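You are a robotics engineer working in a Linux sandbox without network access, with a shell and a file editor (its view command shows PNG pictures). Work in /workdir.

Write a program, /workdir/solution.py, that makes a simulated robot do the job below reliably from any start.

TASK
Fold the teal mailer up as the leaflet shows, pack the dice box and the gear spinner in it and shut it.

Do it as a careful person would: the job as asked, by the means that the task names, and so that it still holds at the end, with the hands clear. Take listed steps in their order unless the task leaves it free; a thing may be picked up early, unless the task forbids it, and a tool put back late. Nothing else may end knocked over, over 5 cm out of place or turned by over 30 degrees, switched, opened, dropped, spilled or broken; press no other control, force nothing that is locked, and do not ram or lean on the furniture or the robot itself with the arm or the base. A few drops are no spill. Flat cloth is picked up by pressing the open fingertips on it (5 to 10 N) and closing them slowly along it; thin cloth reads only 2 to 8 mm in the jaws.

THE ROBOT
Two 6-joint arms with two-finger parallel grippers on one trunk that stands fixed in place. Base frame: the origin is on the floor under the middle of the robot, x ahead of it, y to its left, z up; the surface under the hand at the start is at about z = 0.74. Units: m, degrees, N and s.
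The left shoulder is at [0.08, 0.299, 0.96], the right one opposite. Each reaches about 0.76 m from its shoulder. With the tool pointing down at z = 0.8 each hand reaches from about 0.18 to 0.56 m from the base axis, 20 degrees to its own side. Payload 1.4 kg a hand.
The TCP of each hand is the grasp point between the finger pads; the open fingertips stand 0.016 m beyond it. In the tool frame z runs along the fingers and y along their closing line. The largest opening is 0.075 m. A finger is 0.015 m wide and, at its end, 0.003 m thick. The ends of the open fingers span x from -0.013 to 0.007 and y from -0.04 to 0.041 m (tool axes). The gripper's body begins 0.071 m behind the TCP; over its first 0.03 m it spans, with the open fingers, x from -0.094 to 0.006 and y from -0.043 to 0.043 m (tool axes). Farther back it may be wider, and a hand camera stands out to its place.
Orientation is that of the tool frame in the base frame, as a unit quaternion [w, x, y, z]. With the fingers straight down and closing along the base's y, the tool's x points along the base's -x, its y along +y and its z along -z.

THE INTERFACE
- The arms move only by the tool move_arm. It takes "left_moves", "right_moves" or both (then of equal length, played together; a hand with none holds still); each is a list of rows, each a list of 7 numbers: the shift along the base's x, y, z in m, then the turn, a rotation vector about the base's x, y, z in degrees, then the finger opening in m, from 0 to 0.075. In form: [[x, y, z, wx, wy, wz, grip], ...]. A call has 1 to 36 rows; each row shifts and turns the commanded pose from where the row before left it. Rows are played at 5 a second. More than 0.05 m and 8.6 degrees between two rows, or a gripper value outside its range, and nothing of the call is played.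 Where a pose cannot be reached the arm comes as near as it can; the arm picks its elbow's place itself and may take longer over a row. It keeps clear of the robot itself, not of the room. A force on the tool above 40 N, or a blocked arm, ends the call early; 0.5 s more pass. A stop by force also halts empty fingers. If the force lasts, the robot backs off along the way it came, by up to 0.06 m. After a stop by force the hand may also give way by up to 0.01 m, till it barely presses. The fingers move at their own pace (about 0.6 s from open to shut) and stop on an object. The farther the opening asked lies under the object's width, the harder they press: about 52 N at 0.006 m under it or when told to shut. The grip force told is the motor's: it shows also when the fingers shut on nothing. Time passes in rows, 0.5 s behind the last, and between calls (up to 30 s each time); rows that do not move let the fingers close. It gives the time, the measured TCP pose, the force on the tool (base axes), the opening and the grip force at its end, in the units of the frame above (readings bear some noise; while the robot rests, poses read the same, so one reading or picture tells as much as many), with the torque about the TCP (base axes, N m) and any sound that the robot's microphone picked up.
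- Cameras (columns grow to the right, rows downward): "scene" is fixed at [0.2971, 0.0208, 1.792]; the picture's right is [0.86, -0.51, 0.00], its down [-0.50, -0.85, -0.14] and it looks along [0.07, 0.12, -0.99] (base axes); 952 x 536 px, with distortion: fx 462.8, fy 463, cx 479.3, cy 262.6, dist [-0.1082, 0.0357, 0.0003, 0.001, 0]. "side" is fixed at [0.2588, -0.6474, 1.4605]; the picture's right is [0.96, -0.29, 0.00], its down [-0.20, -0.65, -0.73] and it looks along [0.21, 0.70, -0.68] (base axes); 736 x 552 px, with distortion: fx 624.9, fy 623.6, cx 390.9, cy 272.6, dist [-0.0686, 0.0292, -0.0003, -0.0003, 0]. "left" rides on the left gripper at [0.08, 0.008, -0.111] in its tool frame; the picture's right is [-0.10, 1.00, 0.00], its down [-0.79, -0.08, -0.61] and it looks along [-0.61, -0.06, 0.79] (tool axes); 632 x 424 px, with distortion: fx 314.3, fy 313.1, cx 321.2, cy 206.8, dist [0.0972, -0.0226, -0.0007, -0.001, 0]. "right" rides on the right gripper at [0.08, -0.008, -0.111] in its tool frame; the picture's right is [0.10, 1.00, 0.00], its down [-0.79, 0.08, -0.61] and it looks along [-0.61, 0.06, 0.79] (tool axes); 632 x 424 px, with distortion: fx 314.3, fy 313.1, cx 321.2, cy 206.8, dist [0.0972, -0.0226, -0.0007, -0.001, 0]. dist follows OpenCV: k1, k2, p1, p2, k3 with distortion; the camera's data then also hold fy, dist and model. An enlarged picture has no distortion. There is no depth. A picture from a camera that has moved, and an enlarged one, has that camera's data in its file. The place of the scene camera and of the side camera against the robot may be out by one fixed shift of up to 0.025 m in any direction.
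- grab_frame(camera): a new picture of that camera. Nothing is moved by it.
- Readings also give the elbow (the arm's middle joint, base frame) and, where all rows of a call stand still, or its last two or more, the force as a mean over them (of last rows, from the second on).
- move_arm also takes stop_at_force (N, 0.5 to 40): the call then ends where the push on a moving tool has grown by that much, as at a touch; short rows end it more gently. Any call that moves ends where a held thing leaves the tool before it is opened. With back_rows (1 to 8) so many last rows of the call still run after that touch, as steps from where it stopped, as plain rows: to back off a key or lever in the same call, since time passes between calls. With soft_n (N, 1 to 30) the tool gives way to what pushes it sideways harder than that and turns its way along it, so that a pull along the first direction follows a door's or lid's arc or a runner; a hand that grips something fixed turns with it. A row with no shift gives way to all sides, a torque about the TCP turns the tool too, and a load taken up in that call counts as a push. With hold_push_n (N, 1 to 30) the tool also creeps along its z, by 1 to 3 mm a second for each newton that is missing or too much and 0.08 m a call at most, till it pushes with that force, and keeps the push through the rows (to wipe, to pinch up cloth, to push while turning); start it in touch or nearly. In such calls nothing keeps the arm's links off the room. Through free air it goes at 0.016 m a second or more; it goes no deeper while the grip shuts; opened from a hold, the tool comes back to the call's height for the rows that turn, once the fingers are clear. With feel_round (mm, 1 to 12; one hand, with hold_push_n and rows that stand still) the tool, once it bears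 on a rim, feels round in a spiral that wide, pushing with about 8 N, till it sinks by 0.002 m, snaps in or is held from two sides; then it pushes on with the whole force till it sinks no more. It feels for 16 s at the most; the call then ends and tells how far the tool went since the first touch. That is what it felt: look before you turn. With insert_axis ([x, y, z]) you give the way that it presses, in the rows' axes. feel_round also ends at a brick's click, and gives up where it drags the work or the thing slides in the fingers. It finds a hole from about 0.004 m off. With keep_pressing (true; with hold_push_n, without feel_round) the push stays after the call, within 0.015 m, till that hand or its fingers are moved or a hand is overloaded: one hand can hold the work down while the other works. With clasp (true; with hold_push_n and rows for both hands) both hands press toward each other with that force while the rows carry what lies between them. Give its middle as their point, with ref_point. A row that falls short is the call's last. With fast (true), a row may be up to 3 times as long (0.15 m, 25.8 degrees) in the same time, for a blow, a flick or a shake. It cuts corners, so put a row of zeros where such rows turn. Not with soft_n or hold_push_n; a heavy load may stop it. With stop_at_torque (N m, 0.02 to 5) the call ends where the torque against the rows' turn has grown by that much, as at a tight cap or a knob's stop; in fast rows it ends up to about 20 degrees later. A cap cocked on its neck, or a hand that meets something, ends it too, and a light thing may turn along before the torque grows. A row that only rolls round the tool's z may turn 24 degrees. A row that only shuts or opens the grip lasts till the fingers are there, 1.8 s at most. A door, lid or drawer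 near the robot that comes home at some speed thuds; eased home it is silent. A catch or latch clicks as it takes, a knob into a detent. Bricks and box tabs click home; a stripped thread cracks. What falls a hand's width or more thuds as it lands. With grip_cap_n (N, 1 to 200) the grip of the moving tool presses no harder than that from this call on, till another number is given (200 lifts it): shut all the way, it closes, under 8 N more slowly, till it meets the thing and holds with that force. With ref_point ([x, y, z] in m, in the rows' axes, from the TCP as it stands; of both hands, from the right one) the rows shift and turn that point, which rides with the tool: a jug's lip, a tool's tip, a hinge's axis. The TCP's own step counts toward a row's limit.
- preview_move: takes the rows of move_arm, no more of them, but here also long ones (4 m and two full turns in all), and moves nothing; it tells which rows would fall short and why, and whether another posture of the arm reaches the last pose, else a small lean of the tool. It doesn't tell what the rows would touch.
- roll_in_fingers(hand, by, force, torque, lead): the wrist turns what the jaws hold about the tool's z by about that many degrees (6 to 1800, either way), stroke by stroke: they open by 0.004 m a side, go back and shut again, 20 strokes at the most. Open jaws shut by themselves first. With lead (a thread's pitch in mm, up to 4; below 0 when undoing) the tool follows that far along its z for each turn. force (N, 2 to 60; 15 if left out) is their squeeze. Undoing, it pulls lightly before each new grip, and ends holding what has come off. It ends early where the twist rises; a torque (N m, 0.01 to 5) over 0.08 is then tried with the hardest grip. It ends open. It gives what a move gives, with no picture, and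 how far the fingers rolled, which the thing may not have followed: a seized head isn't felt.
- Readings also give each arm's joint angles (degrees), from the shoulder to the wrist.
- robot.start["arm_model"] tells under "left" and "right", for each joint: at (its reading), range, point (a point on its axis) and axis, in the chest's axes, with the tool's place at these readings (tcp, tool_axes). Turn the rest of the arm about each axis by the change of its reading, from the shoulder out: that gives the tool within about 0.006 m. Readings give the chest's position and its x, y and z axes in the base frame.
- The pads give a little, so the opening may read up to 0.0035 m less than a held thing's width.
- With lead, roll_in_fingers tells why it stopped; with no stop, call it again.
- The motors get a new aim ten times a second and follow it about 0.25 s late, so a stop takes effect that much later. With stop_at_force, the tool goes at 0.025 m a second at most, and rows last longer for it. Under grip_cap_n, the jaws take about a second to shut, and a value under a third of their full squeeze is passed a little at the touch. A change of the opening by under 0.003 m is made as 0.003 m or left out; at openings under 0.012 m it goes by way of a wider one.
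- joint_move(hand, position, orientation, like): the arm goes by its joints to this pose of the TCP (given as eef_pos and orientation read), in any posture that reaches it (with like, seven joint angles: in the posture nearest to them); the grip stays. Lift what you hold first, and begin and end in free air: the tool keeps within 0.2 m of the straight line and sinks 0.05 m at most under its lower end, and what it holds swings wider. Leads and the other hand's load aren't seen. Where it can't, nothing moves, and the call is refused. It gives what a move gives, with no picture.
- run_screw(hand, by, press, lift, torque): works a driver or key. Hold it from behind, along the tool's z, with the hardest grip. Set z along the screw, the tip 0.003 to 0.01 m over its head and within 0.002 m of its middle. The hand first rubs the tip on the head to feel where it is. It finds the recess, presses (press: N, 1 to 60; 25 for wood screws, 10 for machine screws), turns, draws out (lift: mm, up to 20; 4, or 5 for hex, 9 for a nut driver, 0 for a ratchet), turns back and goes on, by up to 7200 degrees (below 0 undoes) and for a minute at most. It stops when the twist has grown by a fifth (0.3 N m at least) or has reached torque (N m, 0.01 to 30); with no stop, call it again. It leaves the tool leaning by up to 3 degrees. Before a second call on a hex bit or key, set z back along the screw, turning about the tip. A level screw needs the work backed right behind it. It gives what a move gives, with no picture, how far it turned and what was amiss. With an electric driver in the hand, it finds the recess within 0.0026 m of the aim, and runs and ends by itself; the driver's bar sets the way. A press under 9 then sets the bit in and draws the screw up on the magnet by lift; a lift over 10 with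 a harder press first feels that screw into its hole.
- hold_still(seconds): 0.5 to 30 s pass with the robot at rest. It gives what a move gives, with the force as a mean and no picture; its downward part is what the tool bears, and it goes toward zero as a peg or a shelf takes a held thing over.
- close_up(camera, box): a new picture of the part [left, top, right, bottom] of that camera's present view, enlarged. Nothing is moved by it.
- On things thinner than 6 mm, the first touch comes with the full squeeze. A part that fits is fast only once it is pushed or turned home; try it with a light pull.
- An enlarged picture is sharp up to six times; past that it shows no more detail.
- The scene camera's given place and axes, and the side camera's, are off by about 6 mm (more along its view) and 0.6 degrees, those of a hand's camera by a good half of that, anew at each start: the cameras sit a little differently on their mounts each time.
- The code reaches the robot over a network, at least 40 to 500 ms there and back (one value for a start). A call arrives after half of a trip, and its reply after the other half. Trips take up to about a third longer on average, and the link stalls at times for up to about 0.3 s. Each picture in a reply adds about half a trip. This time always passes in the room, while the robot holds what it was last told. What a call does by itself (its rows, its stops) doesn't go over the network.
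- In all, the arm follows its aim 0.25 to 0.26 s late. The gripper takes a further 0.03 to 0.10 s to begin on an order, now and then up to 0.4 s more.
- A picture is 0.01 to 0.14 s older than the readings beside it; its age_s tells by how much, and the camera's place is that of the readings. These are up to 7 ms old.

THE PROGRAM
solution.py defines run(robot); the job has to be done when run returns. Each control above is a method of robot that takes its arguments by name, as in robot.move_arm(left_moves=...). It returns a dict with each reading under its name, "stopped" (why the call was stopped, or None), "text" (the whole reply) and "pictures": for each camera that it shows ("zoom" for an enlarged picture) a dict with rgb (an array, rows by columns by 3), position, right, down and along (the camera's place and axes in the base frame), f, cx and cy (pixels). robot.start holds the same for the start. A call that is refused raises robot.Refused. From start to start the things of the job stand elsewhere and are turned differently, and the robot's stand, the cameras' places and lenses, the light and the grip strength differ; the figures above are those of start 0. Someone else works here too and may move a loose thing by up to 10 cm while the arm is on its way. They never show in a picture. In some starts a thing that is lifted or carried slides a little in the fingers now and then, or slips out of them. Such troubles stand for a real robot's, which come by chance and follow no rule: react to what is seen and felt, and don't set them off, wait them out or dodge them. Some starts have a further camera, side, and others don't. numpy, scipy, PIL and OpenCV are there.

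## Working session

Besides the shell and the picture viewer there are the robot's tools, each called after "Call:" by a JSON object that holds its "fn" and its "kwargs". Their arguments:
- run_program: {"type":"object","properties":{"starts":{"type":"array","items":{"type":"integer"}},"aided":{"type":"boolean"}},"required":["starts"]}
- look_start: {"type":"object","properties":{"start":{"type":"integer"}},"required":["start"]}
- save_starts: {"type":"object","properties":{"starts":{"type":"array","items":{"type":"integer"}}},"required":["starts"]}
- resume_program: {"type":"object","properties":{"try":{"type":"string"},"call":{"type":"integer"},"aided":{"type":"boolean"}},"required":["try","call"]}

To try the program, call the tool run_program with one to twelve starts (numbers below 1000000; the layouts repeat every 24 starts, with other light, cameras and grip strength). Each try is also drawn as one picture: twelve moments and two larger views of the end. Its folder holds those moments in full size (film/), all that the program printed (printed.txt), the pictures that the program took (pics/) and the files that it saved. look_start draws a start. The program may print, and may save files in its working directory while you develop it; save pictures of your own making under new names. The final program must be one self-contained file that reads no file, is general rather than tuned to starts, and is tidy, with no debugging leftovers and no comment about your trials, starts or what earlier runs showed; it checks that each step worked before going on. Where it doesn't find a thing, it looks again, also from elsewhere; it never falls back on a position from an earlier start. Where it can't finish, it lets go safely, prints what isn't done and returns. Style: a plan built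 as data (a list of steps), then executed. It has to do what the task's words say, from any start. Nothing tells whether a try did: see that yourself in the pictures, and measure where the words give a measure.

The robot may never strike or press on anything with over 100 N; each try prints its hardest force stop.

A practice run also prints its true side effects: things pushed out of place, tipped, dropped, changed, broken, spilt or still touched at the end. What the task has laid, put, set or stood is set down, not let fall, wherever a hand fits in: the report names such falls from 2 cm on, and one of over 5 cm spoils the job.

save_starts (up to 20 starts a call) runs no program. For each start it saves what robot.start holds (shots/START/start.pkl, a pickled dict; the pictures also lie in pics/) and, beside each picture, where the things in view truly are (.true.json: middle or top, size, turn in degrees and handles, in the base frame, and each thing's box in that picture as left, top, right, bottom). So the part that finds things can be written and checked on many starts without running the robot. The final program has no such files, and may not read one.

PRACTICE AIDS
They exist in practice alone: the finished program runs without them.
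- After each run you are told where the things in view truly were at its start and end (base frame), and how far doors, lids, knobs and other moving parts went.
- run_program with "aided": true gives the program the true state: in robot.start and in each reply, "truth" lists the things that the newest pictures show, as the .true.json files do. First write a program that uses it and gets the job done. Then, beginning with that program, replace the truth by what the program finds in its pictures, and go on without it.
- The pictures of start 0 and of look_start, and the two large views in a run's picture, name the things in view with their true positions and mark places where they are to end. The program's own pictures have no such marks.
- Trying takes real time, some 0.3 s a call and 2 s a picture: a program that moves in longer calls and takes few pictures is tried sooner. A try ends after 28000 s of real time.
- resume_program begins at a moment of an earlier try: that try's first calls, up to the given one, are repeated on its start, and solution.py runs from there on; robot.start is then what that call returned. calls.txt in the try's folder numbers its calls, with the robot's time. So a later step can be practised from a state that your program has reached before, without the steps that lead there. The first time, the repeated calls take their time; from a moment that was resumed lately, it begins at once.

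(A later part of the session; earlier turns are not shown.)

```bash
cd /workdir; cat dev/core.py
```

```text
import contextlib
import copy
from collections import namedtuple

import cv2
import numpy as np
from scipy.optimize import least_squares
from scipy.spatial.transform import Rotation, Slerp

MM = 0.001
TABLE = 0.74
CARD = 2.7 * MM
SIDES = ("left", "right")
JOINTS = [0, 1, 3, 4, 5, 6]


def turn(vector):
    """Rotation matrix of a rotation vector in degrees."""
    return Rotation.from_rotvec(np.radians(np.asarray(vector, float))).as_matrix()


def turn_of(matrix):
    """Rotation vector in degrees of a rotation matrix."""
    return np.degrees(Rotation.from_matrix(matrix).as_rotvec())


def frame(rotation=None, place=(0, 0, 0)):
    T = np.eye(4)
    if rotation is not None:
        T[:3, :3] = rotation
    T[:3, 3] = place
    return T


def inverse(T):
    return frame(T[:3, :3].T, -T[:3, :3].T @ T[:3, 3])


def apply(T, points):
    return np.asarray(points, float) @ T[:3, :3].T + T[:3, 3]


def orthonormal(matrix):
    u, _, v = np.linalg.svd(matrix)
    return u @ v


def blend(A, B, t):
    return frame(turn(t * turn_of(B[:3, :3] @ A[:3, :3].T)) @ A[:3, :3], A[:3, 3] + t * (B[:3, 3] - A[:3, 3]))


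def gap(A, B):
    """Shift (m) and turn (rad) that take pose B to pose A."""
    return np.r_[A[:3, 3] - B[:3, 3], np.radians(turn_of(A[:3, :3] @ B[:3, :3].T))]


def nudged(T, step):
    return frame(turn(np.degrees(step[3:])) @ T[:3, :3], T[:3, 3] + step[:3])


# ---------------------------------------------------------------- cameras

class View:
    """A picture with its lens and the camera's pose."""

    def __init__(self, picture, pose=None, bodies=()):
        self.rgb = picture["rgb"]
        self.f = np.array([picture["f"], picture.get("fy", picture["f"])], float)
        self.c = np.array([picture["cx"], picture["cy"]], float)
        self.dist = np.array(picture.get("dist", np.zeros(5)), float)
        told = frame(orthonormal(np.c_[picture["right"], picture["down"], picture["along"]]), picture["position"])
        self.pose = told if pose is None else pose
        self.smooth = cv2.GaussianBlur(self.rgb.astype("f4"), (0, 0), 0.7)
        self.green = self.smooth[..., 1] - self.smooth[..., 0]
        self.teal = np.clip(self.green / (self.smooth[..., :2].sum(2) + 12) / 0.3, 0, 1)
        self.hide(bodies)

    def hide(self, bodies):
        """Leave out the picture's border and what lies behind these convex bodies."""
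        free = np.zeros(self.teal.shape, "u1")
        free[4:-4, 4:-4] = 1
        for corners in bodies:
            if ((corners - self.pose[:3, 3]) @ self.pose[:3, 2]).min() > 0.01:
                cv2.fillConvexPoly(free, cv2.convexHull(self.project(corners).astype("i4")), 0)
        self.free = free.astype("f4")
        self.coarse = cv2.resize((2 * self.teal - 1) * self.free, None, fx=0.25, fy=0.25, interpolation=cv2.INTER_AREA)

    def project(self, points, pose=None):
        pose = self.pose if pose is None else pose
        d = (np.asarray(points, float) - pose[:3, 3]) @ pose[:3, :3]
        z = np.maximum(d[..., 2], 1e-3)
        x, y = d[..., 0] / z, d[..., 1] / z
        k1, k2, p1, p2, k3 = self.dist
        r2 = np.minimum(x * x + y * y, 3.0)
        k = 1 + r2 * (k1 + r2 * (k2 + r2 * k3))
        return np.stack([x * k + 2 * p1 * x * y + p2 * (r2 + 2 * x * x),
                         y * k + p1 * (r2 + 2 * y * y) + 2 * p2 * x * y], -1) * self.f + self.c

    def on_level(self, pixels, z):
        """The points at height z that these pixels show."""
        K = np.array([[self.f[0], 0, self.c[0]], [0, self.f[1], self.c[1]], [0, 0, 1]])
        xy = cv2.undistortPoints(np.asarray(pixels, float).reshape(-1, 1, 2), K, self.dist).reshape(-1, 2)
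        rays = np.c_[xy, np.ones(len(xy))] @ self.pose[:3, :3].T
        return self.pose[:3, 3] + rays * ((z - self.pose[2, 3]) / rays[:, 2:])

    def sample(self, pixels, image=None):
        pixels = np.clip(pixels, -1e4, 1e4).astype("f4")
        return cv2.remap(self.smooth if image is None else image, pixels[..., 0], pixels[..., 1],
                         cv2.INTER_LINEAR, borderValue=(np.nan,) * 3)


def edge_normals(view, points, along, outward, pose=None):
    """Pixels of edge points and the edges' outward unit normals in the picture."""
    uv = view.project(points, pose)
    t = view.project(points + along * MM, pose) - uv
    n = np.c_[-t[:, 1], t[:, 0]] / (np.linalg.norm(t, axis=1)[:, None] + 1e-9)
    side = ((view.project(points + outward * MM, pose) - uv) * n).sum(1)
    return uv, n * np.where(side < 0, -1, 1)[:, None]


def peak(score):
    """Index of each row's maximum, to a fraction, and its height."""
    i = np.arange(len(score))
    k = np.clip(score.argmax(1), 1, score.shape[1] - 2)
    a, b, c = score[i, k - 1], score[i, k], score[i, k + 1]
    part = np.where((a > 0) & (c > 0), 0.5 * (a - c) / np.minimum(a - 2 * b + c, -1e-6), 0)
    return k + np.clip(part, -1, 1), b


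def pixel_slope(view, points, normals, pose=None):
    """Pixels that the points move along their normals for each metre that they are shifted along x, y and z."""
    uv = view.project(points, pose)
    return np.stack([((view.project(points + 1e-4 * e, pose) - uv) * normals).sum(1) * 1e4 for e in np.eye(3)], 1)


FINGER_EDGES = [  # from, to (x, y beyond the pad, z in mm), number of points, outward direction
    ((5.06, 3.93, 13), (4.85, 7.29, -5), 8, (0, 1, 0)),
    ((4.99, 9.14, -13), (4.82, 19.8, -38), 10, (0, 1, 0)),
    ((1.98, 0.45, 16.17), (-5.02, 0.48, 16.14), 3, (0, -1, 0)),
    ((-10.32, 0.57, 11.98), (-21.47, 0.76, 0), 6, (0, -1, 0)),
    ((-25.09, 1.08, -4.02), (-43.5, 2.38, -24.03), 8, (0, -1, 0)),
    ((5.1, 1.0, 16.02), (5.1, 1.8, 16.02), 3, (1, 0, 1)),
]


def fit_mount(views, mount):
    """The hand camera's pose in the tool frame, from the outline of the wide open fingers."""
    points, along, outward = [], [], []
    for sign in (1, -1):
        for a, b, n, out in FINGER_EDGES:
            flip = np.array([1, sign, 1])
            points += list((np.linspace(a, b, n) + [0, 37.5, 0]) * flip * MM)
            along += [np.subtract(b, a) * flip / np.linalg.norm(np.subtract(b, a))] * n
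            outward += [np.multiply(out, flip)] * n
    points, along, outward = np.array(points), np.array(along), np.array(outward, float)
    view = views[0]
    light = np.max([v.smooth.mean(2) for v in views], 0)
    prior = np.diag(1 / np.r_[[3 * MM] * 3, [np.radians(0.3)] * 3] ** 2)
    tool = frame(None, mount[:3, 3])
    start = tool
    for reach in (22, 18, 14, 10, 8, 6, 4, 3, 3, 3):
        camera = frame(mount[:3, :3])
        local = apply(frame(tool[:3, :3], tool[:3, 3] - 2 * start[:3, 3]), np.zeros(3))
        here = (points - start[:3, 3]) @ tool[:3, :3].T + local + start[:3, 3]
        uv, n = edge_normals(view, here, along, outward, camera)
        steps = np.arange(-reach - 1, reach + 1.01, 0.5)
        profile = view.sample(uv[:, None] + steps[None, :, None] * n[:, None], light)
        k, height = peak(np.nan_to_num(profile[:, 4:] - profile[:, :-4]))
        miss = -reach + 0.5 * k
        slope = pixel_slope(view, here, n, camera)
        J = np.c_[slope, np.cross(here - local - start[:3, 3], slope)]
        step = np.zeros(6)
        for _ in range(5):
            w = (height > 8) / (1 + ((miss - J @ step) / (reach / 6)) ** 2) / (reach / 8) ** 2
            step = np.linalg.solve(J.T @ (J * w[:, None]) + prior, J.T @ (w * miss) - prior @ gap(tool, start))
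        tool = nudged(tool, step)
    seen = frame(tool[:3, :3], tool[:3, 3] - start[:3, 3] - tool[:3, :3] @ start[:3, 3])
    return inverse(seen) @ frame(mount[:3, :3]), float(np.median(np.abs(miss)))


# ---------------------------------------------------------------- the arms

class Arm:
    """Kinematics of one arm, with what has been learnt about the errors of its readings."""

    STIFFNESS = np.array([80, 80, 80, 10, 10, 10.0])
    MASSES = (1.47, 0.98, 0.47, 0.4, 0.6)
    ERROR_MEAN = np.r_[np.zeros(6), [0.05] * 6, [0.15] * 6, -0.14, [-0.04] * 5]
    ERROR_SPREAD = np.r_[0.7, 0.7, 0.7, 2, 2, 2, 0.01, 0.08, 0.15, 0.3, 0.6, 0.6, [0.1] * 6, [0.04] * 6]
    TOOL_SPREAD = np.r_[[1.5 * MM] * 3, [np.radians(0.2)] * 3]

    def __init__(self, start, side):
        model = start["arm_model"][side]
        chest = frame(orthonormal(np.array(start["chest axes"]).T), start["chest position"])
        self.side = side
        self.q0 = np.radians(np.array(model["at"])[JOINTS])
        self.limits = np.radians(np.array(model["range"])[JOINTS])
        self.axes = np.array(model["axis"])[JOINTS] @ chest[:3, :3].T
        self.axes /= np.linalg.norm(self.axes, axis=1)[:, None]
        self.points = apply(chest, np.array(model["point"])[JOINTS])
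        self.home = chest @ frame(orthonormal(np.array(model["tool_axes"]).T), model["tcp"])
        self.cross = [np.cross(np.eye(3), a) for a in self.axes]
        self.errors = self.ERROR_MEAN.copy()
        self.tool = np.zeros(6)
        self.heading = np.zeros(6)
        self.lead = np.radians(np.outer([-1, 1], [0.17, 0.6, 0.4, 0.2, 0.35, 0.25]))
        self.q = self.q0.copy()
        self.read(start)
        self.mount = inverse(self.reading) @ View(start["pictures"][side]).pose
        self.aim = self.reading
        self.goal = self.q.copy()
        self.push = np.zeros(6)
        self.load = np.zeros(6)
        self.grip = min(start[side + "_width"], 0.075)

    def chain(self, q):
        """Tool pose, joint axes and points on them."""
        R, t = np.eye(3), np.zeros(3)
        axes, points = np.empty((6, 3)), np.empty((6, 3))
        for i, (d, K) in enumerate(zip(q - self.q0, self.cross)):
            axes[i], points[i] = R @ self.axes[i], R @ self.points[i] + t
            R = R @ (np.eye(3) + np.sin(d) * K + (1 - np.cos(d)) * K @ K)
            t = points[i] - R @ self.points[i]
        return frame(R, t) @ self.home, axes, points

    def jacobian(self, q):
        T, axes, points = self.chain(q)
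        return T, np.vstack([np.cross(axes, T[:3, 3] - points).T, axes.T])

    def features(self, q, heading):
        """What each joint's error depends on: nothing, the torque that it bears, its sign, the last motion."""
        T, axes, p = self.chain(q)
        centres = np.array([(p[1] + p[2]) / 2, (p[2] + p[3]) / 2, p[4], p[5], apply(T, [-0.043, 0, -0.08])])
        torque = -np.cross(axes, T[:3, 3] - p) @ self.load[:3] - axes @ self.load[3:]
        for j in range(1, 6):
            arm = (np.array(self.MASSES[j - 1:])[:, None] * (centres[j - 1:] - p[j])).sum(0)
            torque[j] += 9.81 * (axes[j, 1] * arm[0] - axes[j, 0] * arm[1])
        return np.array([np.ones(6), torque, np.tanh(torque / 0.1), heading])

    def joint_error(self, q, heading):
        return np.radians((self.features(q, heading) * self.errors.reshape(4, 6)).sum(0))

    def true_pose(self, q, heading):
        return self.chain(q + self.joint_error(q, heading))[0] @ nudged(np.eye(4), self.tool)

    def solve(self, T, q, steps=40):
        """Joint angles near q that put the bare chain at T, and what is left over in m."""
        weight = np.array([1, 1, 1, 0.2, 0.2, 0.2])
        for _ in range(steps):
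            now, J = self.jacobian(q)
            e, J = gap(T, now) * weight, J * weight[:, None]
            if np.abs(e).max() < 2e-5:
                break
            d = np.linalg.solve(J.T @ J + 1e-4 * np.eye(6), J.T @ e)
            q = np.clip(q + d * min(1, 0.4 / (np.abs(d).max() + 1e-12)), self.limits[:, 0], self.limits[:, 1])
        return q, float(np.linalg.norm(e))

    def joints_for(self, T, q, heading):
        """The joint readings at which the tool truly is at T."""
        error = self.joint_error(q, heading)
        q, left = self.solve(T @ inverse(nudged(np.eye(4), self.tool)), q + error)
        return q - self.joint_error(q - error, heading), left

    def strain(self, q, load):
        """How far the joints have to be led for the tool to exert this force and torque."""
        return self.jacobian(q)[1].T @ load / self.STIFFNESS

    def read(self, reply):
        w, x, y, z = reply[self.side + "_orientation"]
        self.reading = frame(Rotation.from_quat([x, y, z, w]).as_matrix(), reply[self.side + "_eef_pos"])
        q = np.radians(np.array(reply[self.side + "_joint angles"])[JOINTS])
        self.heading = np.clip(self.heading + np.degrees(q - self.q) / 0.15, -1, 1)
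        self.q = q
        self.force = np.array(reply[self.side + "_force"])
        self.width = reply[self.side + "_width"]

    def slacken(self):
        """Note that the robot now aims the hand where it is."""
        self.aim, self.goal, self.push, self.load = self.reading, self.q.copy(), np.zeros(6), np.zeros(6)

    @property
    def pose(self):
        return self.true_pose(self.q, self.heading)

    def bodies(self):
        """The corners of the fingers and of the gripper's body, with a margin."""
        cuts = [[(x, self.width / MM / 2 + y, z) for x in (7, heel) for y in (-2, thick)] for z, heel, thick in ((18, -9, 5), (-13, -36, 11), (-66, -94, 34))]
        parts = [np.multiply(a + b, [1, sign, 1]) for a, b in zip(cuts, cuts[1:]) for sign in (1, -1)]
        parts.append([(x, y, z) for x in (9, -96) for y in (-62, 62) for z in (-58, -100)])
        return [apply(self.pose, np.array(corners) * MM) for corners in parts]


def calibrate(arms, sightings, mailers):
    """Fit both arms' errors and the mailer's poses to (side, joints, heading, mailer index, tool pose on the mailer)."""
    size = 30
    n = 2 * size + 3 * len(mailers)
    spread = np.r_[np.tile(np.r_[Arm.ERROR_SPREAD, Arm.TOOL_SPREAD], 2), [0.1, 0.1, 0.3] * len(mailers)]
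    noise = np.r_[[0.7 * MM] * 3, [np.radians(0.13)] * 3]
    for _ in range(4):
        now = np.r_[np.concatenate([np.r_[arms[s].errors - Arm.ERROR_MEAN, arms[s].tool] for s in SIDES]), np.zeros(n - 2 * size)]
        H, g, misses = np.diag(1 / spread ** 2), -now / spread ** 2, []
        for side, q, heading, index, seen in sightings:
            arm, at = arms[side], size * SIDES.index(side)
            T, M = arm.true_pose(q, heading), mailers[index]
            joint = arm.jacobian(q + arm.joint_error(q, heading))[1]
            J = np.zeros((6, n))
            J[:, at:at + 24] = np.hstack([joint * np.radians(f) for f in arm.features(q, heading)])
            J[:3, at + 24:at + 27] = J[3:, at + 27:at + 30] = T[:3, :3]
            k = 2 * size + 3 * index
            J[0, k] = J[1, k + 1] = J[5, k + 2] = -1
            J[:3, k + 2] = -np.cross([0, 0, 1], T[:3, 3] - M[:3, 3])
            miss = gap(M @ seen, T)
            w = 1 / noise ** 2 / (1 + np.mean((miss / noise) ** 2) / 9) ** 0.5
            H += J.T @ (J * w[:, None])
            g += J.T @ (w * miss)
            misses.append(miss)
        step = np.linalg.solve(H, g)
        for i, side in enumerate(SIDES):
            arms[side].errors += step[size * i:size * i + 24]
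            arms[side].tool += step[size * i + 24:size * i + 30]
        for i, (x, y, a) in enumerate(step[2 * size:].reshape(-1, 3)):
            mailers[i] = nudged(mailers[i], np.array([x, y, 0, 0, 0, a]))
    return np.array(misses)


class Way:
    """A waypoint: the tool's pose (None: stay), the opening, and a force to exert at a point of the tool."""

    def __init__(self, pose=None, grip=None, force=(0, 0, 0), point=(0, 0, 0.016), rows=1):
        self.pose, self.grip, self.rows = pose, grip, rows
        self.force, self.point = np.array(force, float), np.array(point, float)


class Rig:
    """Both arms, moved by true tool poses."""

    def __init__(self, robot):
        self.robot = robot
        self.arms = {side: Arm(robot.start, side) for side in SIDES}
        self.lenses = {camera: View(robot.start["pictures"][camera]) for camera in ("scene", *SIDES)}
        self.scene = self.lenses["scene"].pose
        self.reply = robot.start
        self.adrift = False
        self.clicks = 0

    def call(self, name, **arguments):
        self.reply = getattr(self.robot, name)(**arguments)
        self.clicks += "heard: click" in self.reply["text"]
        if "left_eef_pos" in self.reply:
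            for arm in self.arms.values():
                arm.read(self.reply)
        return self.reply

    def look(self, camera, points=None):
        """A new picture; with points, an enlarged one of the part that holds them."""
        pose = self.arms[camera].pose @ self.arms[camera].mount if camera in SIDES else self.scene
        lens = self.lenses[camera]
        if points is not None:
            pixels = np.clip(lens.project(points, pose), 0, lens.teal.shape[::-1])
            box = [int(v) for v in (*pixels.min(0), *pixels.max(0))]
        if points is None or min(box[2] - box[0], box[3] - box[1]) < 20:
            picture = self.call("grab_frame", camera=camera)["pictures"][camera]
        else:
            picture = self.call("close_up", camera=camera, box=box)["pictures"]["zoom"]
        return View(picture, pose, [body for arm in self.arms.values() for body in arm.bodies()])

    def rows(self, arm, poses, grips, loads):
        """Rows through true poses; each joint is led by what its friction takes."""
        rows, q, heading = [], arm.goal, arm.heading
        for T, grip, arm.load in zip(poses, grips, loads):
            new, left = arm.joints_for(T, q, heading)
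            if left > 0.01:
                raise OutOfReach(f"the {arm.side} hand cannot reach {T[:3, 3].round(3)}")
            heading = np.clip(heading + np.degrees(new - q) / 0.15, -1, 1)
            arm.push = np.clip(arm.push + 8 * (new - q), arm.lead[0], arm.lead[1])
            q = new
            rows += self.rows_to(arm, q + arm.push + arm.strain(q, arm.load), grip)
        arm.goal = q
        return rows

    def rows_to(self, arm, q, grip):
        aim = arm.chain(np.clip(q, arm.limits[:, 0], arm.limits[:, 1]))[0]
        step = gap(aim, arm.aim)
        arm.aim, arm.grip = aim, grip
        n = int(max(np.linalg.norm(step[:3]) / 0.049, np.degrees(np.linalg.norm(step[3:])) / 8.5)) + 1
        return [[float(v) for v in (*step[:3] / n, *np.degrees(step[3:]) / n, grip)]] * n

    def play(self, rows, **options):
        n = max(len(r) for r in rows.values())
        rows = {s: r + [[0.0] * 6 + [self.arms[s].grip]] * (n - len(r)) for s, r in rows.items()}
        for i in range(0, n, 36):
            reply = self.call("move_arm", **{s + "_moves": r[i:i + 36] for s, r in rows.items()}, **options)
            self.adrift |= bool(reply["stopped"]) or "out of reach" in reply["text"]
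            if reply["stopped"]:
                self.take_up(rows)
                if "left the tool" not in reply["stopped"]:
                    raise Trouble(reply["stopped"])
                return False
            for side, arm in self.arms.items():
                if f"{side} hand out of reach" in reply["text"] and np.linalg.norm(gap(arm.chain(arm.goal)[0], arm.reading)[:3]) > 4 * MM:
                    arm.slacken()
                    return False
        return True

    def take_up(self, moved):
        """A stop leaves both hands slack where they are; one that was holding the work takes up its aim again."""
        rows = {}
        for side, arm in self.arms.items():
            if side in moved:
                arm.slacken()
            else:
                arm.aim = arm.reading
                rows[side + "_moves"] = self.rows_to(arm, arm.goal + arm.push + arm.strain(arm.goal, arm.load), arm.grip)
        if rows:
            self.call("move_arm", **rows)

    def anchor(self):
        """In free air: tell the robot outright where the hands are aimed, should its aims have drifted from these."""
        for side, arm in self.arms.items():
            if self.adrift or np.degrees(np.abs(arm.goal - arm.q)).max() > 1.5:
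                x, y, z, w = Rotation.from_matrix(arm.aim[:3, :3]).as_quat().tolist()
                self.call("joint_move", hand=side, position=arm.aim[:3, 3].tolist(), orientation=[w, x, y, z], like=np.insert(np.degrees(arm.goal), 2, 0).tolist())
        self.adrift = False

    def reaches(self, side, poses):
        """Whether the hand can go through these poses, by its own joints' ranges and by the robot's word."""
        arm = self.arms[side]
        q, last, rows = arm.goal, arm.aim, []
        for T in poses:
            q, left = arm.joints_for(T, q, arm.heading)
            spare = np.degrees(np.minimum(q - arm.limits[:, 0], arm.limits[:, 1] - q))
            if left > 0.001 or spare.min() < 6 or spare[2] < 15 or (arm.chain(q)[0] @ arm.mount)[0, 3] < 0.21:
                return False
            step, last = gap(arm.chain(q)[0], last), arm.chain(q)[0]
            rows.append([*step[:3].tolist(), *np.degrees(step[3:]).tolist(), 0.075])
        return "fall short" not in self.call("preview_move", **{side + "_moves": rows})["text"]

    def move(self, paths, speed=0.15, **options):
        """paths: for each hand a list of ways; the hands pass their waypoints together."""
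        arms = {s: self.arms[s] for s in paths}
        last = {s: (a.true_pose(a.goal, a.heading), a.grip, a.load) for s, a in arms.items()}
        poses, grips, loads = ({s: [] for s in paths} for _ in range(3))
        for i in range(max(len(p) for p in paths.values())):
            ends, pivots, n = {}, {}, 1
            for s, path in paths.items():
                way = path[min(i, len(path) - 1)]
                T = last[s][0] if way.pose is None else way.pose
                load = np.r_[way.force, np.cross(T[:3, :3] @ way.point, way.force)]
                ends[s], pivots[s] = (T, last[s][1] if way.grip is None else way.grip, load), frame(None, way.point)
                step = gap(T @ pivots[s], last[s][0] @ pivots[s])
                length, angle = np.linalg.norm(step[:3]), np.linalg.norm(step[3:])
                n = max(n, way.rows, int(max(length, 0.12 * angle) / (speed / 5) + 0.999), int(np.degrees(angle) / 7.5) + 1)
            for s, pivot in pivots.items():
                poses[s] += [blend(last[s][0] @ pivot, ends[s][0] @ pivot, k / n) @ inverse(pivot) for k in range(1, n + 1)]
                grips[s] += [ends[s][1]] * n
                loads[s] += list(np.linspace(last[s][2], ends[s][2], n + 1)[1:])
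            last = ends
        drafts = {s: copy.copy(arm) for s, arm in arms.items()}
        rows = {s: self.rows(drafts[s], poses[s], grips[s], loads[s]) for s in paths}
        for s, draft in drafts.items():
            vars(arms[s]).update(vars(draft))
        return self.play(rows, **options)

    def travel(self, poses):
        """Take open hands through free air to these poses: straight if their joints allow it, else by the joints."""
        try:
            self.move({side: [Way(T, 0.075)] for side, T in poses.items()}, 0.3, grip_cap_n=200)
        except OutOfReach:
            self.move({side: [Way(None, 0.075)] for side in poses}, grip_cap_n=200)
            for side, T in poses.items():
                arm = self.arms[side]
                arm.goal = arm.joints_for(T, arm.q0, arm.heading)[0]
                arm.aim = arm.chain(arm.goal)[0]
        self.anchor()

    def lag(self, side):
        """The shift that the hand lacks to be where it was sent."""
        arm = self.arms[side]
        return gap(arm.chain(arm.goal)[0], arm.chain(arm.q)[0])[:3]


class Trouble(Exception):
    """A step cannot go on as it was meant to."""


class OutOfReach(Trouble):
    """A move was not begun because a hand cannot follow it."""
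```

```bash
cd /workdir; cat dev/items.py; cat dev/dbg.py; cat exp/g1.py exp/g2.py mk.sh
```

```text
# ---------------------------------------------------------------- learning the robot's errors

def fit_view(view, pose, reaches=(20, 14, 10, 6, 4, 3, 2, 2)):
    """Correct a view's pose by the flat blank at pose; gives how many rim points fit and how many there are."""
    flat = dict.fromkeys(CREASES, 0.0)
    view.pose = pose @ inverse(search_mailer(view, pose, flat, range(-12, 13, 4))[0]) @ view.pose
    return fit_shape([view], pose, flat, [1e-6] * 6, dict.fromkeys(CREASES, 1e-3), [[0.05] * 3 + [0.1] * 3], reaches)[3].sum(1)


def find_blank(job):
    """The flat blank's pose as the scene camera shows it."""
    flat = dict.fromkeys(CREASES, 0.0)
    for hands in ASIDE:
        job.travel(hands)
        pose = search_mailer(job.look("scene"), job.pose, flat, range(0, 360, 4))[0]
        view = job.look("scene", around(pose, 25, flat))
        pose, _, _, counts = fit_shape([view], pose, flat, POSE_SPREAD, dict.fromkeys(CREASES, 1e-3), [VIEW_SPREAD * 1e-3], (12, 8, 6, 4, 3))
        if counts[0].sum() > 60:
            return lying(*pose[:2, 3], yaw_of(pose)), view
    raise Trouble("the flat mailer is not to be seen")


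def sight_blank(job, side, chance):
    """Look at the blank with one hand from many postures; gives the sightings for calibrate."""
    arm, home, sights = job.arms[HAND[side]], job.arms[HAND[side]].pose, []
    for _ in range(20000):
        R = tool(180 + 35 * side + chance.uniform(-90, 90), chance.uniform(-35, 35), chance.uniform(-40, 15))
        T = frame(R, job.pose[:3, 3] + [chance.uniform(-0.15, 0.12), -side * chance.uniform(-0.08, 0.2), chance.uniform(0.1, 0.18)])
        eye, sight = apply(T, [0.08, 0, -0.111]), R @ [-0.5, 0, 0.86]
        aimed = np.linalg.norm(eye + sight * (TABLE - eye[2]) / sight[2] - apply(job.pose, [0, 0.05, 0])) < 0.1
        if aimed and T[0, 3] < 0.55 and job.reaches(arm.side, [blend(arm.pose, T, t) for t in (0.25, 0.5, 0.75, 1)]):
            job.travel({arm.side: T})
            view = job.look(arm.side)
            fitting, shown = fit_view(view, job.pose)
            if fitting > max(60, 0.7 * shown):
                sights.append((view, arm.q, arm.heading, arm.goal + arm.push - arm.q))
            if len(sights) == 11:
                break
    job.travel({arm.side: home})
    if len(sights) < 6:
        raise Trouble(f"the {arm.side} hand's camera does not make out the flat mailer")
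    views, _, headings, lags = zip(*sights)
    arm.mount = fit_mount(views, arm.mount)[0]
    for j, (heading, lag) in enumerate(zip(np.transpose(headings), np.transpose(lags))):
        A = np.c_[np.ones(len(lag)), heading]
        middle, half = np.linalg.solve(A.T @ A + np.eye(2), A.T @ lag + [0, arm.lead[1, j]])
        arm.lead[:, j] = middle + np.array([-1, 1]) * max(half, 0.001)
    return [(arm.side, q, heading, 0, inverse(job.pose) @ view.pose @ inverse(arm.mount)) for view, q, heading, _ in sights]


def survey(job, side):
    """Find the blank, and learn from pictures of it where the hands and the scene camera truly are."""
    job.pose, chance = find_blank(job)[0], np.random.default_rng(1)
    sightings = sight_blank(job, -1, chance) + sight_blank(job, 1, chance)
    again, view = find_blank(job)
    if np.abs(gap(again, job.pose) * [1, 1, 1, 0.2, 0.2, 0.2]).max() > 2 * MM:
        raise Trouble("the mailer has been moved")
    poses = [job.pose]
    misses = calibrate(job.arms, sightings, poses)
    job.note(f"calibrated {(misses.std(0) * 1000).round(1)}")
    job.pose, job.lead = poses[0], 1 if poses[0][1, 1] < 0 else -1
    view.pose = job.pose @ inverse(again) @ view.pose
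    fit_shape([view], job.pose, job.angles, [1e-6] * 6, dict.fromkeys(CREASES, 1e-3), [[0.02] * 3 + [0.01] * 3], (6, 4, 3, 2, 2))
    job.scene, job.surveyed = view.pose, True


# ---------------------------------------------------------------- the things to pack

class Item:
    """A thing to pack: its outline and height in mm, and how strongly a pixel has its colour."""

    def __init__(self, name, outline, height, colour, least):
        self.name, self.height, self.colour, self.least = name, height, colour, least
        self.corners = np.array([(x, y, z) for x, y in outline for z in (0, height)]) * MM
        self.width = 2 * max(y for _, y in outline)
        self.round = len(outline) > 4

    def blobs(self, view, z):
        """The hulls, in pixels, of the patches of its colour that are about its size."""
        mask = ((self.colour(*np.moveaxis(view.smooth, 2, 0)) > self.least) & (view.free > 0)).astype("u1")
        scale = view.f[0] * MM / abs(view.pose[2, 3] - z)
        mask = cv2.morphologyEx(mask, cv2.MORPH_CLOSE, np.ones((int(4 * scale) * 2 + 3,) * 2, "u1"))
        hulls = [cv2.convexHull(c)[:, 0].astype(float) for c in cv2.findContours(mask, cv2.RETR_EXTERNAL, cv2.CHAIN_APPROX_SIMPLE)[0]]
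        areas = [cv2.contourArea(view.on_level(h, z)[:, :2].astype("f4")) / MM ** 2 if len(h) > 2 else 0 for h in hulls]
        return [h for area, h in sorted(zip(areas, hulls), key=lambda pair: -pair[0]) if 700 < area < 9000]

    def fit(self, view, stack, z=TABLE):
        """Its pose in a view, standing at height z, by the reach of its outline in all directions; None if it is not there."""
        ways = np.array([cos_sin(a) for a in range(0, 360, 10)])
        top = z + self.height * MM
        for hull in self.blobs(view, top):
            spots = view.on_level(hull, top)[:, :2]
            reach, farthest = (spots @ ways.T).max(0), (spots @ ways.T).argmax(0)
            whole = cv2.erode(view.free, np.ones((7, 7)))[hull[farthest, 1].astype(int), hull[farthest, 0].astype(int)] > 0
            whole &= first_hit(stack, view.pose[:3, 3], view.on_level(view.project(np.c_[spots[farthest] + 4 * MM * ways, np.full(len(ways), top)]), top + 0.012)) > 1

            def misses(p):
                corners = apply(frame(turn([0, 0, p[2]]), [p[0] * MM, p[1] * MM, z]), self.corners)
                miss = ((view.on_level(view.project(corners), top)[:, :2] @ ways.T).max(0) - reach) / MM
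                return np.where(whole, miss, np.minimum(miss, 0))

            middle = (spots.min(0) + spots.max(0)) / 2 / MM
            best = min((least_squares(misses, [*middle, yaw], loss="cauchy", diff_step=1e-4) for yaw in ((45,) if self.round else (30, 90, 150))), key=lambda r: r.cost)
            if (np.abs(best.fun[whole]) < 2.5).sum() >= 15:
                return frame(turn([0, 0, best.x[2]]), [*best.x[:2] * MM, z])
        return None


DICE = Item("dice box", [(-42, -23), (42, -23), (42, 23), (-42, 23)], 18, lambda r, g, b: np.minimum(b - g, 3 * (r - g)) / (b + g + 12), 0.06)
SPINNER = Item("gear spinner", [26 * np.array(cos_sin(a)) for a in range(0, 360, 15)], 16, lambda r, g, b: np.minimum(r - g, r - b) / (r + g + 12), 0.16)
ITEM = {1: DICE, -1: SPINNER}


def sight_item(job, item, camera, near):
    """Its pose in an enlarged picture of the place, which is kept as where it was last seen."""
    view = job.look(camera, near + 0.09 * np.array([(1, 0, 0), (-1, 0, 0), (0, 1, 0), (0, -1, 0)]))
    job.places[item.name] = item.fit(view, panel_stack(job.pose, job.angles), TABLE + CARD * is_inside(job, near))
    return job.places[item.name]


def is_inside(job, place):
    return bool((np.abs(apply(inverse(job.pose), place)[:2]) < [0.07, 0.05]).all())


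def find_item(job, item):
    """Where it was last seen; failing that, look for it from above and with the hands' cameras, the hands at one place after another."""
    for hands in (None, *ASIDE):
        if job.places.get(item.name) is None and hands:
            job.travel(hands)
        for camera in job.lenses:
            if job.places.get(item.name) is not None:
                return job.places[item.name]
            view = job.look(camera)
            for hull in item.blobs(view, TABLE)[:4]:
                middle = view.on_level(hull, TABLE).mean(0)
                if 0.15 < middle[0] < 0.8 and abs(middle[1]) < 0.7 and sight_item(job, item, camera, middle) is not None:
                    return job.places[item.name]
    raise Trouble(f"the {item.name} is not to be seen")


def holding(pose, yaw, pitch, back=0, up=0, **more):
    """The waypoint that has a thing at pose between the fingers, or lies so many mm back along the fingers and up from there."""
    R = tool(yaw, 0, pitch)
    place = pose[:3, 3] / MM + [0, 0, 4 + up] + 5 * np.array([*cos_sin(yaw), 0]) - back * R[:, 2]
    return at(place, R, CORNER, **more)


def pick(job, side, item, pitches):
    """Take hold of it; gives the hand's yaw and pitch."""
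    arm, pose = job.arms[HAND[side]], find_item(job, item)
    for _ in range(6):
        home = np.degrees(np.arctan2(*(arm.points[0] - pose[:3, 3])[1::-1]))
        yaws = home + np.array([0, 30, -30, 60, -60]) if item.round else yaw_of(pose) + np.array([0, 180])
        yaws = sorted(yaws, key=lambda yaw: -cos_sin(yaw - home)[0])
        grasps = ((yaw, pitch) for pitch in pitches for yaw in yaws if job.reaches(arm.side, [holding(pose, yaw, pitch, back).pose for back in (65, 0)]))
        yaw, pitch = next(grasps, (None, None))
        if yaw is None:
            toward = np.array([0.4, -0.3 * side, TABLE]) - pose[:3, 3]
            drag(job, {side: [apply(pose, [0, 0, item.height * MM]) + t * toward / np.linalg.norm(toward) for t in np.linspace(0, 0.09, 7)]})
            seen = job.places[item.name] = None
        else:
            job.move({arm.side: [holding(pose, yaw, pitch, 65, grip=75)]}, 0.25)
            seen = sight_item(job, item, arm.side, pose[:3, 3])
        if seen is None:
            job.travel(LOOKOUT)
            pose = find_item(job, item)
            continue
        moved, pose = np.linalg.norm(gap(seen, pose)[:2]), seen
        swivel = 0 if item.round else (yaw_of(seen) - yaw + 90) % 180 - 90
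        job.note(f"{item.name} moved {moved / MM:.1f} {swivel:.1f} grasp {yaw:.0f} {pitch}")
        if moved < 0.015 and abs(swivel) < 12:
            job.move({arm.side: [holding(pose, yaw + swivel, pitch, 25), holding(pose, yaw + swivel, pitch)]}, 0.08)
            job.move({arm.side: [stay(0, rows=2)]}, grip_cap_n=15)
            if abs(arm.width / MM - item.width + 1) < 4.5:
                job.places[item.name], job.held[side] = None, pitch
                bring(job, side, [holding(pose, yaw + swivel, pitch, up=16)], 0.08)
                return yaw + swivel, pitch
            job.move({arm.side: [stay(75, rows=3), holding(pose, yaw + swivel, pitch, 65)]})
    raise Trouble(f"the {item.name} cannot be taken hold of")


def bring(job, side, ways, speed):
    arm, item = job.arms[HAND[side]], ITEM[side]
    if not job.move({arm.side: ways}, speed) or arm.width / MM < item.width - 8:
        raise Trouble(f"the {item.name} has slipped from the fingers")
    if job.lag(arm.side)[2] < -8 * MM or np.linalg.norm(job.lag(arm.side)) > 15 * MM:
        raise Trouble(f"the {item.name} has met something")


def set_down(job, side, spot, yaw, opening):
    hand, pitch = HAND[side], job.held[side]
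    job.move({hand: [holding(spot, yaw, pitch, up=2), holding(spot, yaw, pitch, force=(0, 0, -2), rows=3)]}, 0.05)
    job.note("down")
    job.move({hand: [stay(opening, rows=4), holding(spot, yaw, pitch, up=30)]}, 0.08)
    del job.held[side]


def set_aside(job, side, ways):
    """Take what the hand holds along these ways and on to its place at the side."""
    spot, pitch = lying(0.42, -0.46 * side, 0), job.held[side]
    bring(job, side, [*ways, holding(spot, 180, pitch, up=16)], 0.15)
    set_down(job, side, spot, 180, 75)
    job.move({HAND[side]: [holding(spot, 180, pitch, 65)]})
    sight_item(job, ITEM[side], HAND[side], spot[:3, 3])


def park(job, side):
    """Set a thing down out of the way of the folding."""
    yaw, pitch = pick(job, side, ITEM[side], (-20, -5, -32, -42, 12))
    x, y, _ = job.arms[HAND[side]].pose[:3, 3]
    set_aside(job, side, [holding(lying(max(x, 0.37), y, 0), yaw, pitch, up=16)])


def pack(job, side):
    """Set a thing down in the mailer: the spinner is then pushed to its side, the dice box stands against the back wall, clear of the tuck's way."""
    _, pitch = pick(job, side, ITEM[side], (-30, -24))
    yaw = yaw_of(job.pose) - 90
    beside, above, spot = (job.pose @ frame(None, np.array([x * side, y, 2.7]) * MM) for x, y in ((200, -10), (22, 4), (22, 7)))
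    far = bool(job.where(side)[0] > 200)
    bring(job, side, [holding(beside, yaw, pitch, up=16) if far else Way(frame(None, (0, 0, 0.065)) @ job.arms[HAND[side]].pose)], 0.15)
    bring(job, side, [holding(beside, yaw, pitch, up=76)] * far + [holding(above, yaw, pitch, up=76)], 0.15)
    job.note("above")
    for height in (42, 5):
        bring(job, side, [holding(spot, yaw, pitch, up=height)], 0.06)
    set_down(job, side, spot, yaw, ITEM[side].width + 4)
    if ITEM[side] is SPINNER:
        lean = tool(-90, 0, -30)
        job.do({side: [at((-20, 4, 36), lean, grip=0), at((-20, 4, 10), lean), at((12, 4, 10), lean), at((3, 4, 40), lean), at((0, 0, 100), lean)]}, 0.06)
    else:
        job.move({HAND[side]: [holding(above, yaw, pitch, up=100)]})
    job.places.clear()
    job.note("packed")


def settle(job, side):
    """Slide a packed thing by its top to where the lid's wings and tuck pass it."""
    item, lean = ITEM[side], tool(-90, 0, -30)
    x, y, _ = apply(inverse(job.pose), find_item(job, item)[:3, 3]) / MM
    start, end = np.array([x * side, y, item.height + 2.7]), np.array([min(x * side, 24), max(y, 5), item.height + 2.7])
    press_side(job, -side)
    job.do({side: [at(start + [0, 0, 85], lean, CORNER, 0), at(start + [0, 0, 8], lean, CORNER)]})
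    job.do({side: [at(start, lean, CORNER), stay(force=(0, 0, -3), point=CORNER, rows=2)]}, 0.05)
    ahead = (end - start) / (np.linalg.norm(end - start) + 1e-6)
    for force in (1, 2.5, 4, 5.5, 7):
        job.do({side: [at(end, lean, CORNER, force=force * ahead - [0, 0, 3], rows=4)]}, 0.05)
        job.note("slid")
        if (end - job.where(side, CORNER)) @ ahead < 5:
            break
    job.do({side: [stay(point=CORNER, rows=2), at(end + [0, 0, 85], lean, CORNER), REST]})
    unpress_side(job, -side)
    job.places.clear()


def is_parked(job, side):
    x, y, _ = find_item(job, ITEM[side])[:3, 3]
    return x > 0.2 and abs(y) > 0.43


def is_packed(job, side):
    x, y, _ = apply(inverse(job.pose), find_item(job, ITEM[side])[:3, 3]) / MM
    job.note(f"item at {x:.0f} {y:.0f}")
    return abs(x) < 55 and abs(y) < 30


def is_settled(job, side):
    corners = apply(inverse(job.pose) @ find_item(job, ITEM[side]), ITEM[side].corners) / MM
    job.note(f"item reaches {np.abs(corners[:, 0]).max():.0f} {corners[:, 1].min():.0f}")
    return np.abs(corners[:, 0]).max() < 56 and corners[:, 1].min() > -44

import pickle, os, time, glob
from PIL import Image
np.set_printoptions(precision=4, suppress=True, linewidth=200)
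LOG=open('log.txt','w') if __name__!='offline' else None
def log(*a):
    LOG.write(' '.join(str(x) for x in a)+'\n'); LOG.flush()
def short(n): return ''.join(w[0] for w in n.split()) if ' ' in n else n
def show(a): return ' '.join(f'{short(k)}={v:.0f}' for k,v in a.items() if abs(v)>1.5)
def true_angles(truth):
    return {t['name'][12:].replace(' wall top',' top').replace(' wall','').replace('lid wing','wing').replace('tuck flap','tuck'):t['now'] for t in truth if 'now' in t}
def fine_truth(truth):
    m=[t for t in truth if t['name']=='teal mailer']
    if not m: return None
    m=m[0]; R=turn([0,0,m['yaw']])[:2,:2]
    ref={'right outer wall':(83.2,0),'left outer wall':(-83.2,0),'front wall':(0,-51.5),'back wall':(0,51.5)}
    A=[(0,0)]; B=[m['centre'][:2]]
    for t in truth:
        if t['name'][12:] in ref: A.append(np.array(ref[t['name'][12:]])*MM); B.append(t['pivot'][:2])
    A=np.array(A,float); B=np.array(B,float); a=(A-A.mean(0))@R.T; c=B-B.mean(0)
    d=(a[:,0]*c[:,1]-a[:,1]*c[:,0]).sum()/((a*a).sum()+0.01); R=turn([0,0,m['yaw']+np.degrees(d)])
    return frame(R,[*(B.mean(0)-R[:2,:2]@A.mean(0)),0.74])
STD=('stops so far','time','left_','right_','chest','left joints allow','right joints allow','taken')
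class Spy:
    def __init__(s,robot,n=0): s._r=robot; s.start=robot.start; s.Refused=robot.Refused; s.n=n; s.truth=robot.start.get('truth',[]); s.t=0
    def __getattr__(s,name):
        def f(**kw):
            r=getattr(s._r,name)(**kw); s.n+=1; s.truth=r.get('truth',s.truth); s.t=r.get('time',s.t)
            ex=[l for l in r['text'].split('\n') if not l.startswith(STD) and name not in('close_up',) and not(name=='preview_move' and 'every row' in l)]
            if ex or r['stopped']: log('   !!',s.n,name,r['stopped'] or '',' / '.join(ex)[:300])
            return r
        return f
def pack(o):
    if type(o).__module__==Rig.__module__: return {'__cls':type(o).__name__,'d':pack(o.__dict__)}
    if isinstance(o,dict): return {k:pack(v) for k,v in o.items()}
    if isinstance(o,(list,tuple)): return type(o)(pack(v) for v in o)
    return o
def unpack(o):
    if isinstance(o,dict) and '__cls' in o:
        c=globals()[o['__cls']]; x=c.__new__(c); x.__dict__.update(unpack(o['d'])); return x
    if isinstance(o,dict): return {k:unpack(v) for k,v in o.items()}
    if isinstance(o,(list,tuple)): return type(o)(unpack(v) for v in o)
    return o
class Dev(Job):
    nsnap=0; snaps=(); D=None; override=False; verbose=True; k=0
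    def call(s,name,**kw):
        r=Rig.call(s,name,**kw); s.known={**getattr(s,'known',{}),**true_angles(s.robot.truth)}; s.save(); return r
    def save(s):
        os.makedirs('ck',exist_ok=True)
        pickle.dump((s.robot.n,s.robot.truth,pack({k:v for k,v in s.__dict__.items() if k not in('robot','fixed','reply','snaps','lenses','shots')})),open(f'ck/{s.robot.n}.pkl','wb'))
    def look(s,*a,**k):
        v=Job.look(s,*a,**k); X=fine_truth(s.robot.truth)
        s.shots=getattr(s,'shots',[])[-2:]+[dict(png=cv2.imencode('.png',v.rgb)[1],f=v.f,c=v.c,dist=v.dist,pose=v.pose,bodies=[b for a in s.arms.values() for b in a.bodies()],T=X)]; return v
    def see(s,side=1,outcomes=()):
        before=(s.pose,dict(s.angles),dict(s.spreads),side,outcomes); t=time.time()
        try: Job.see(s,side,outcomes)
        finally:
            Ts=[x['T'] for x in s.shots if x['T'] is not None]
            if Ts and s.D is None: s.D=s.pose@inverse(Ts[0]); log('D',(gap(s.pose,Ts[0])*1000).round(1))
            T=s.D@Ts[0] if Ts else s.pose; A={c:s.known.get(c,s.angles[c]) for c in CREASES}
            pickle.dump((s.shots,before,T,A),open(f'see{s.robot.n:04d}.pkl','wb'))
        e=gap(s.pose,T); old=s.__dict__.setdefault('seen',{}); big=np.abs(e*[1e3,1e3,0,0,0,100]).max()>2
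        txt=' '.join(f"{short(c)}={A[c]:.0f}"+(f"({s.angles[c]-A[c]:+.0f})" if abs(s.angles[c]-A[c])>2.5 else '') for c in CREASES if abs(A[c]-old.get(c,0))>2.5 or abs(s.angles[c]-A[c])>2.5); old.update(A)
        log(f"[{s.robot.n}] {s.robot.t:.0f}s SEE {T[0,3]*1000:.0f},{T[1,3]*1000:.0f},{yaw_of(T):.0f}"+(f" ERR({e[0]*1000:.1f},{e[1]*1000:.1f},{np.degrees(e[5]):.1f})" if big else ''),txt)
        if s.override: s.pose,s.angles=T,A
        s.save()
    def note(s,tag):
        if s.D is None or tag[:2]=='==': return log(f'[{s.robot.n}]',tag)
        T=fine_truth(s.robot.truth); D=np.eye(4) if T is None else inverse(s.pose)@s.D@T; m=[t for t in s.robot.truth if t['name']=='teal mailer']
        F=lambda h:(s.arms[h].force@s.pose[:3,:3]).round(0)
        now=true_angles(s.robot.truth); old=s.__dict__.setdefault('told',{}); ch={k:v for k,v in now.items() if abs(v-old.get(k,0))>0.9}; old.update(ch); V=lambda v:','.join(str(int(round(x))) for x in v); H=''
        for sd,h in HAND.items():
            p=s.where(sd)
            if np.abs(p-old.get(h,0)).max()>2 and p[0]<225: H+=f" {h[0].upper()}({V(p)}) F({V(F(h))}) w{s.arms[h].width/MM:.0f}"; old[h]=p
        z=[(round(t['centre'][2]*1000-741),t['tilt']) for t in m]
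        if tag[:4]=='item' or tag=='slid': H+=' '+str([(apply(inverse(T),t['centre'])[:2]*1000).round().tolist() for t in s.robot.truth if t['name'] in('dice box','gear spinner') and T is not None])
        log(f"\n[{s.robot.n}] {s.robot.t:.0f}s {tag}: {' '.join(f'{short(k)}={v:.0f}' for k,v in ch.items())} | d{V([*D[:2,3]/MM,turn_of(D[:3,:3])[2]])}{'' if z==[(0,0)] else z}{H}")
        for t,*a in s.snaps:
            if t==tag: s.snap(*a)
    def trace(s,p,goal,angle):
        v=s.where(p.side,p.point)-p.hinge; LOG.write(f'{goal:.0f}>{angle:.0f} f{p.force:.1f} r{np.linalg.norm(np.cross(v,p.axis)):.0f}; ')
    def snap(s,cam,p=(0,0,50),half=170):
        s.nsnap+=1
        if cam in SIDES: r=s.call('grab_frame',camera=cam); rgb=r['pictures'][cam]['rgb']
        else:
            v=s.lenses[cam] if cam in s.lenses else s.robot.__dict__.get('side') or View(s.robot.start['pictures'][cam]); P=apply(s.pose,np.array(p)*MM); u=v.project(P); hp=half*MM*v.f[0]/np.linalg.norm(P-v.pose[:3,3]); H,W=v.rgb.shape[:2]
            r=s.call('close_up',camera=cam,box=[int(max(0,u[0]-hp)),int(max(0,u[1]-hp*.75)),int(min(W,u[0]+hp)),int(min(H,u[1]+hp*.75))]); rgb=r['pictures']['zoom']['rgb']
        Image.fromarray(rgb).save(f's{s.nsnap:02d}.png'); LOG.write(f'snap{s.nsnap} ')
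def resume(robot,run,n):
    d=glob.glob(f'/workdir/runs/{run}*')[0]; s0=pickle.load(open(f'/workdir/shots/{int(d.split("start")[-1])}/start.pkl','rb'))
    s=Dev(type('R',(),{'start':s0}))
    m=max(k for k in (int(os.path.basename(f)[:-4]) for f in glob.glob(d+'/ck/*.pkl')) if k<=n)
    _,truth,st=pickle.load(open(f'{d}/ck/{m}.pkl','rb')); s.__dict__.update(unpack(st))
    s.__dict__.setdefault('held',{}); s.__dict__.setdefault('pressed',set()); s.__dict__.setdefault('clicks',0); s.robot=Spy(robot,n); s.robot.truth=truth; s.nsnap=0; s.lenses.update({c:View(p) for c,p in s0['pictures'].items()if c=='scene'}); s.robot.side=View(s0['pictures']['side']) if 'side' in s0['pictures'] else None
    return s
def go(j,a=None,b=None):
    idx=lambda w:[i for i,x in enumerate(PLAN) if w in x.what][0]
    for j.k in range(j.k if a is None else idx(a),len(PLAN) if b is None else idx(b)+1):
        if not carry_out(j,PLAN[j.k]):
            if PLAN[j.k].vital: return log('FAILED',PLAN[j.k].what)
            log('== TROUBLE not done:',PLAN[j.k].what)
    log('DONE')
def place(x,y,yaw): return frame(turn([0,0,yaw]),[x,y,TABLE])
def spring(b,h):
    "force the tool exerts (mailer axes), from the joint lag"
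    a=b.arms[h]; qc,_=a.solve(a.aim,a.q); tau=(qc-a.q-a.push)*a.STIFFNESS; T,J=a.jacobian(a.q); Jp=J[:3]+np.cross(J[3:].T,0.016*T[:3,2]).T
    w=1/np.array([.3,.8,.6,.05,.06,.05]); return (np.linalg.lstsq(Jp.T*w[:,None],tau*w,rcond=None)[0]@b.pose[:3,:3]).round(1)

def guard(f):
    def g(robot):
        import traceback
        try: f(robot)
        except Exception as e: log('CRASH',repr(e),[(x.name,x.lineno) for x in traceback.extract_tb(e.__traceback__)][1:])
    return g
def run(robot):
    go(Dev(Spy(robot)))
def run(robot):
    j=resume(robot,'064_start13',546)
    carry_out(j,REOPEN_LID); carry_out(j,FOLD_TUCK); close_lid(j,-1)
cat dev/core.py dev/model.py dev/see.py dev/job.py dev/steps.py dev/items.py dev/plan.py dev/dbg.py exp/$1.py > solution.py; echo "run=guard(run)" >> solution.py
```

```bash
cd /workdir; cat tmp/d3.py; cat tmp/ed.py; cat sum.py; cat rv.sh
```

```text
exec(open('/workdir/dev/off.py').read())
Dry.anchor=lambda s:None
def clamp(job,side,way,t=0): job.do({side:[way,stay(0)]})
def go(f,side,pose,angles={}):
    print(f.__name__,end=' '); dry(lambda j:(j.__dict__.update(pressed=set()),j.travel(LOOKOUT),j.m.clear(),f(j,side),j.move({h:[Way(T)] for h,T in LOOKOUT.items()})),pose,angles,8)
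for s in (1,-1):
    P=stage(s,.385,.045,31); go(raise_back,s,(P[0,3],P[1,3],yaw_of(P)))
for P in ((.465,0,-90),(.49,.01,-86),(.49,-.01,-94)):
    go(tip_front,1,P,{'back':72}); go(raise_front,1,P,{'back':72}); go(raise_front,1,P,{'back':72,'front':78});  go(carry,-1,P,{'back':72,'front':86})
for P in ((.409,0,-90),(.432,.02,-86)):
  for lid in (-15,35,47): go(close_lid,-1,P,{**BOX,'tuck':62,'lid':lid})
def sub(f,a,b,n=1):
    f='/workdir/dev/'+f+'.py'; s=open(f).read(); assert s.count(a)>=1,(f,a); assert n==0 or s.count(a)==n,(f,a,s.count(a)); open(f,'w').write(s.replace(a,b))
def between(f,a,b,new):
    f='/workdir/dev/'+f+'.py'; s=open(f).read(); i=s.index(a); j=s.index(b,i) if b else len(s); open(f,'w').write(s[:i]+new+s[j:])
import sys,glob,re,collections
for n in range(int(sys.argv[1]),int(sys.argv[-1])+1):
    for d in glob.glob(f'runs/{n:03d}_*'):
        L=[l.strip() for l in open(d+'/log.txt') if l.strip()]
        S=[re.sub(r'\b(the|and|it|to|in|up|where|both|hands|reach|toward|flat)\b ?','',l.split('== ')[1]).strip() for l in L if '== ' in l and 'TROUBLE' not in l]
        C=collections.Counter(S); t=[l for l in L if ' SEE ' in l]
        print(d[5:],t[-1].split()[1] if t else '',L[-1][:260] if not L[-1].startswith('DONE') else 'DONE','| clicks',sum('click' in l for l in L),'|',', '.join(f'{k} x{v}' for k,v in C.items() if v>1))
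        W=[re.sub(r'stopped in |\(the readings.*|; the commanded.*|move_arm |, approached as far as the arm can|== TROUBLE ','',l)[:125] for l in L if ('!!' in l and 'click' not in l and 'preview' not in l) or 'TROUBLE' in l or ('moved' in l and float(re.search(r'moved ([0-9.]+)',l+' moved 0')[1])>15)]
        for w in W[:7]: print('     ',w)
        if len(W)>7: print('      ...',len(W))
awk -v a=$2 -v b=$3 '/^\[[0-9]+\]/{n=substr($1,2)+0} n>=a&&n<=b&&NF' $(ls -d runs/$1 runs/$1_* 2>/dev/null | tail -1)/log.txt | sed 's/; the commanded pose.*//; s/(the readings.*//' | cut -c1-${4:-160}
```

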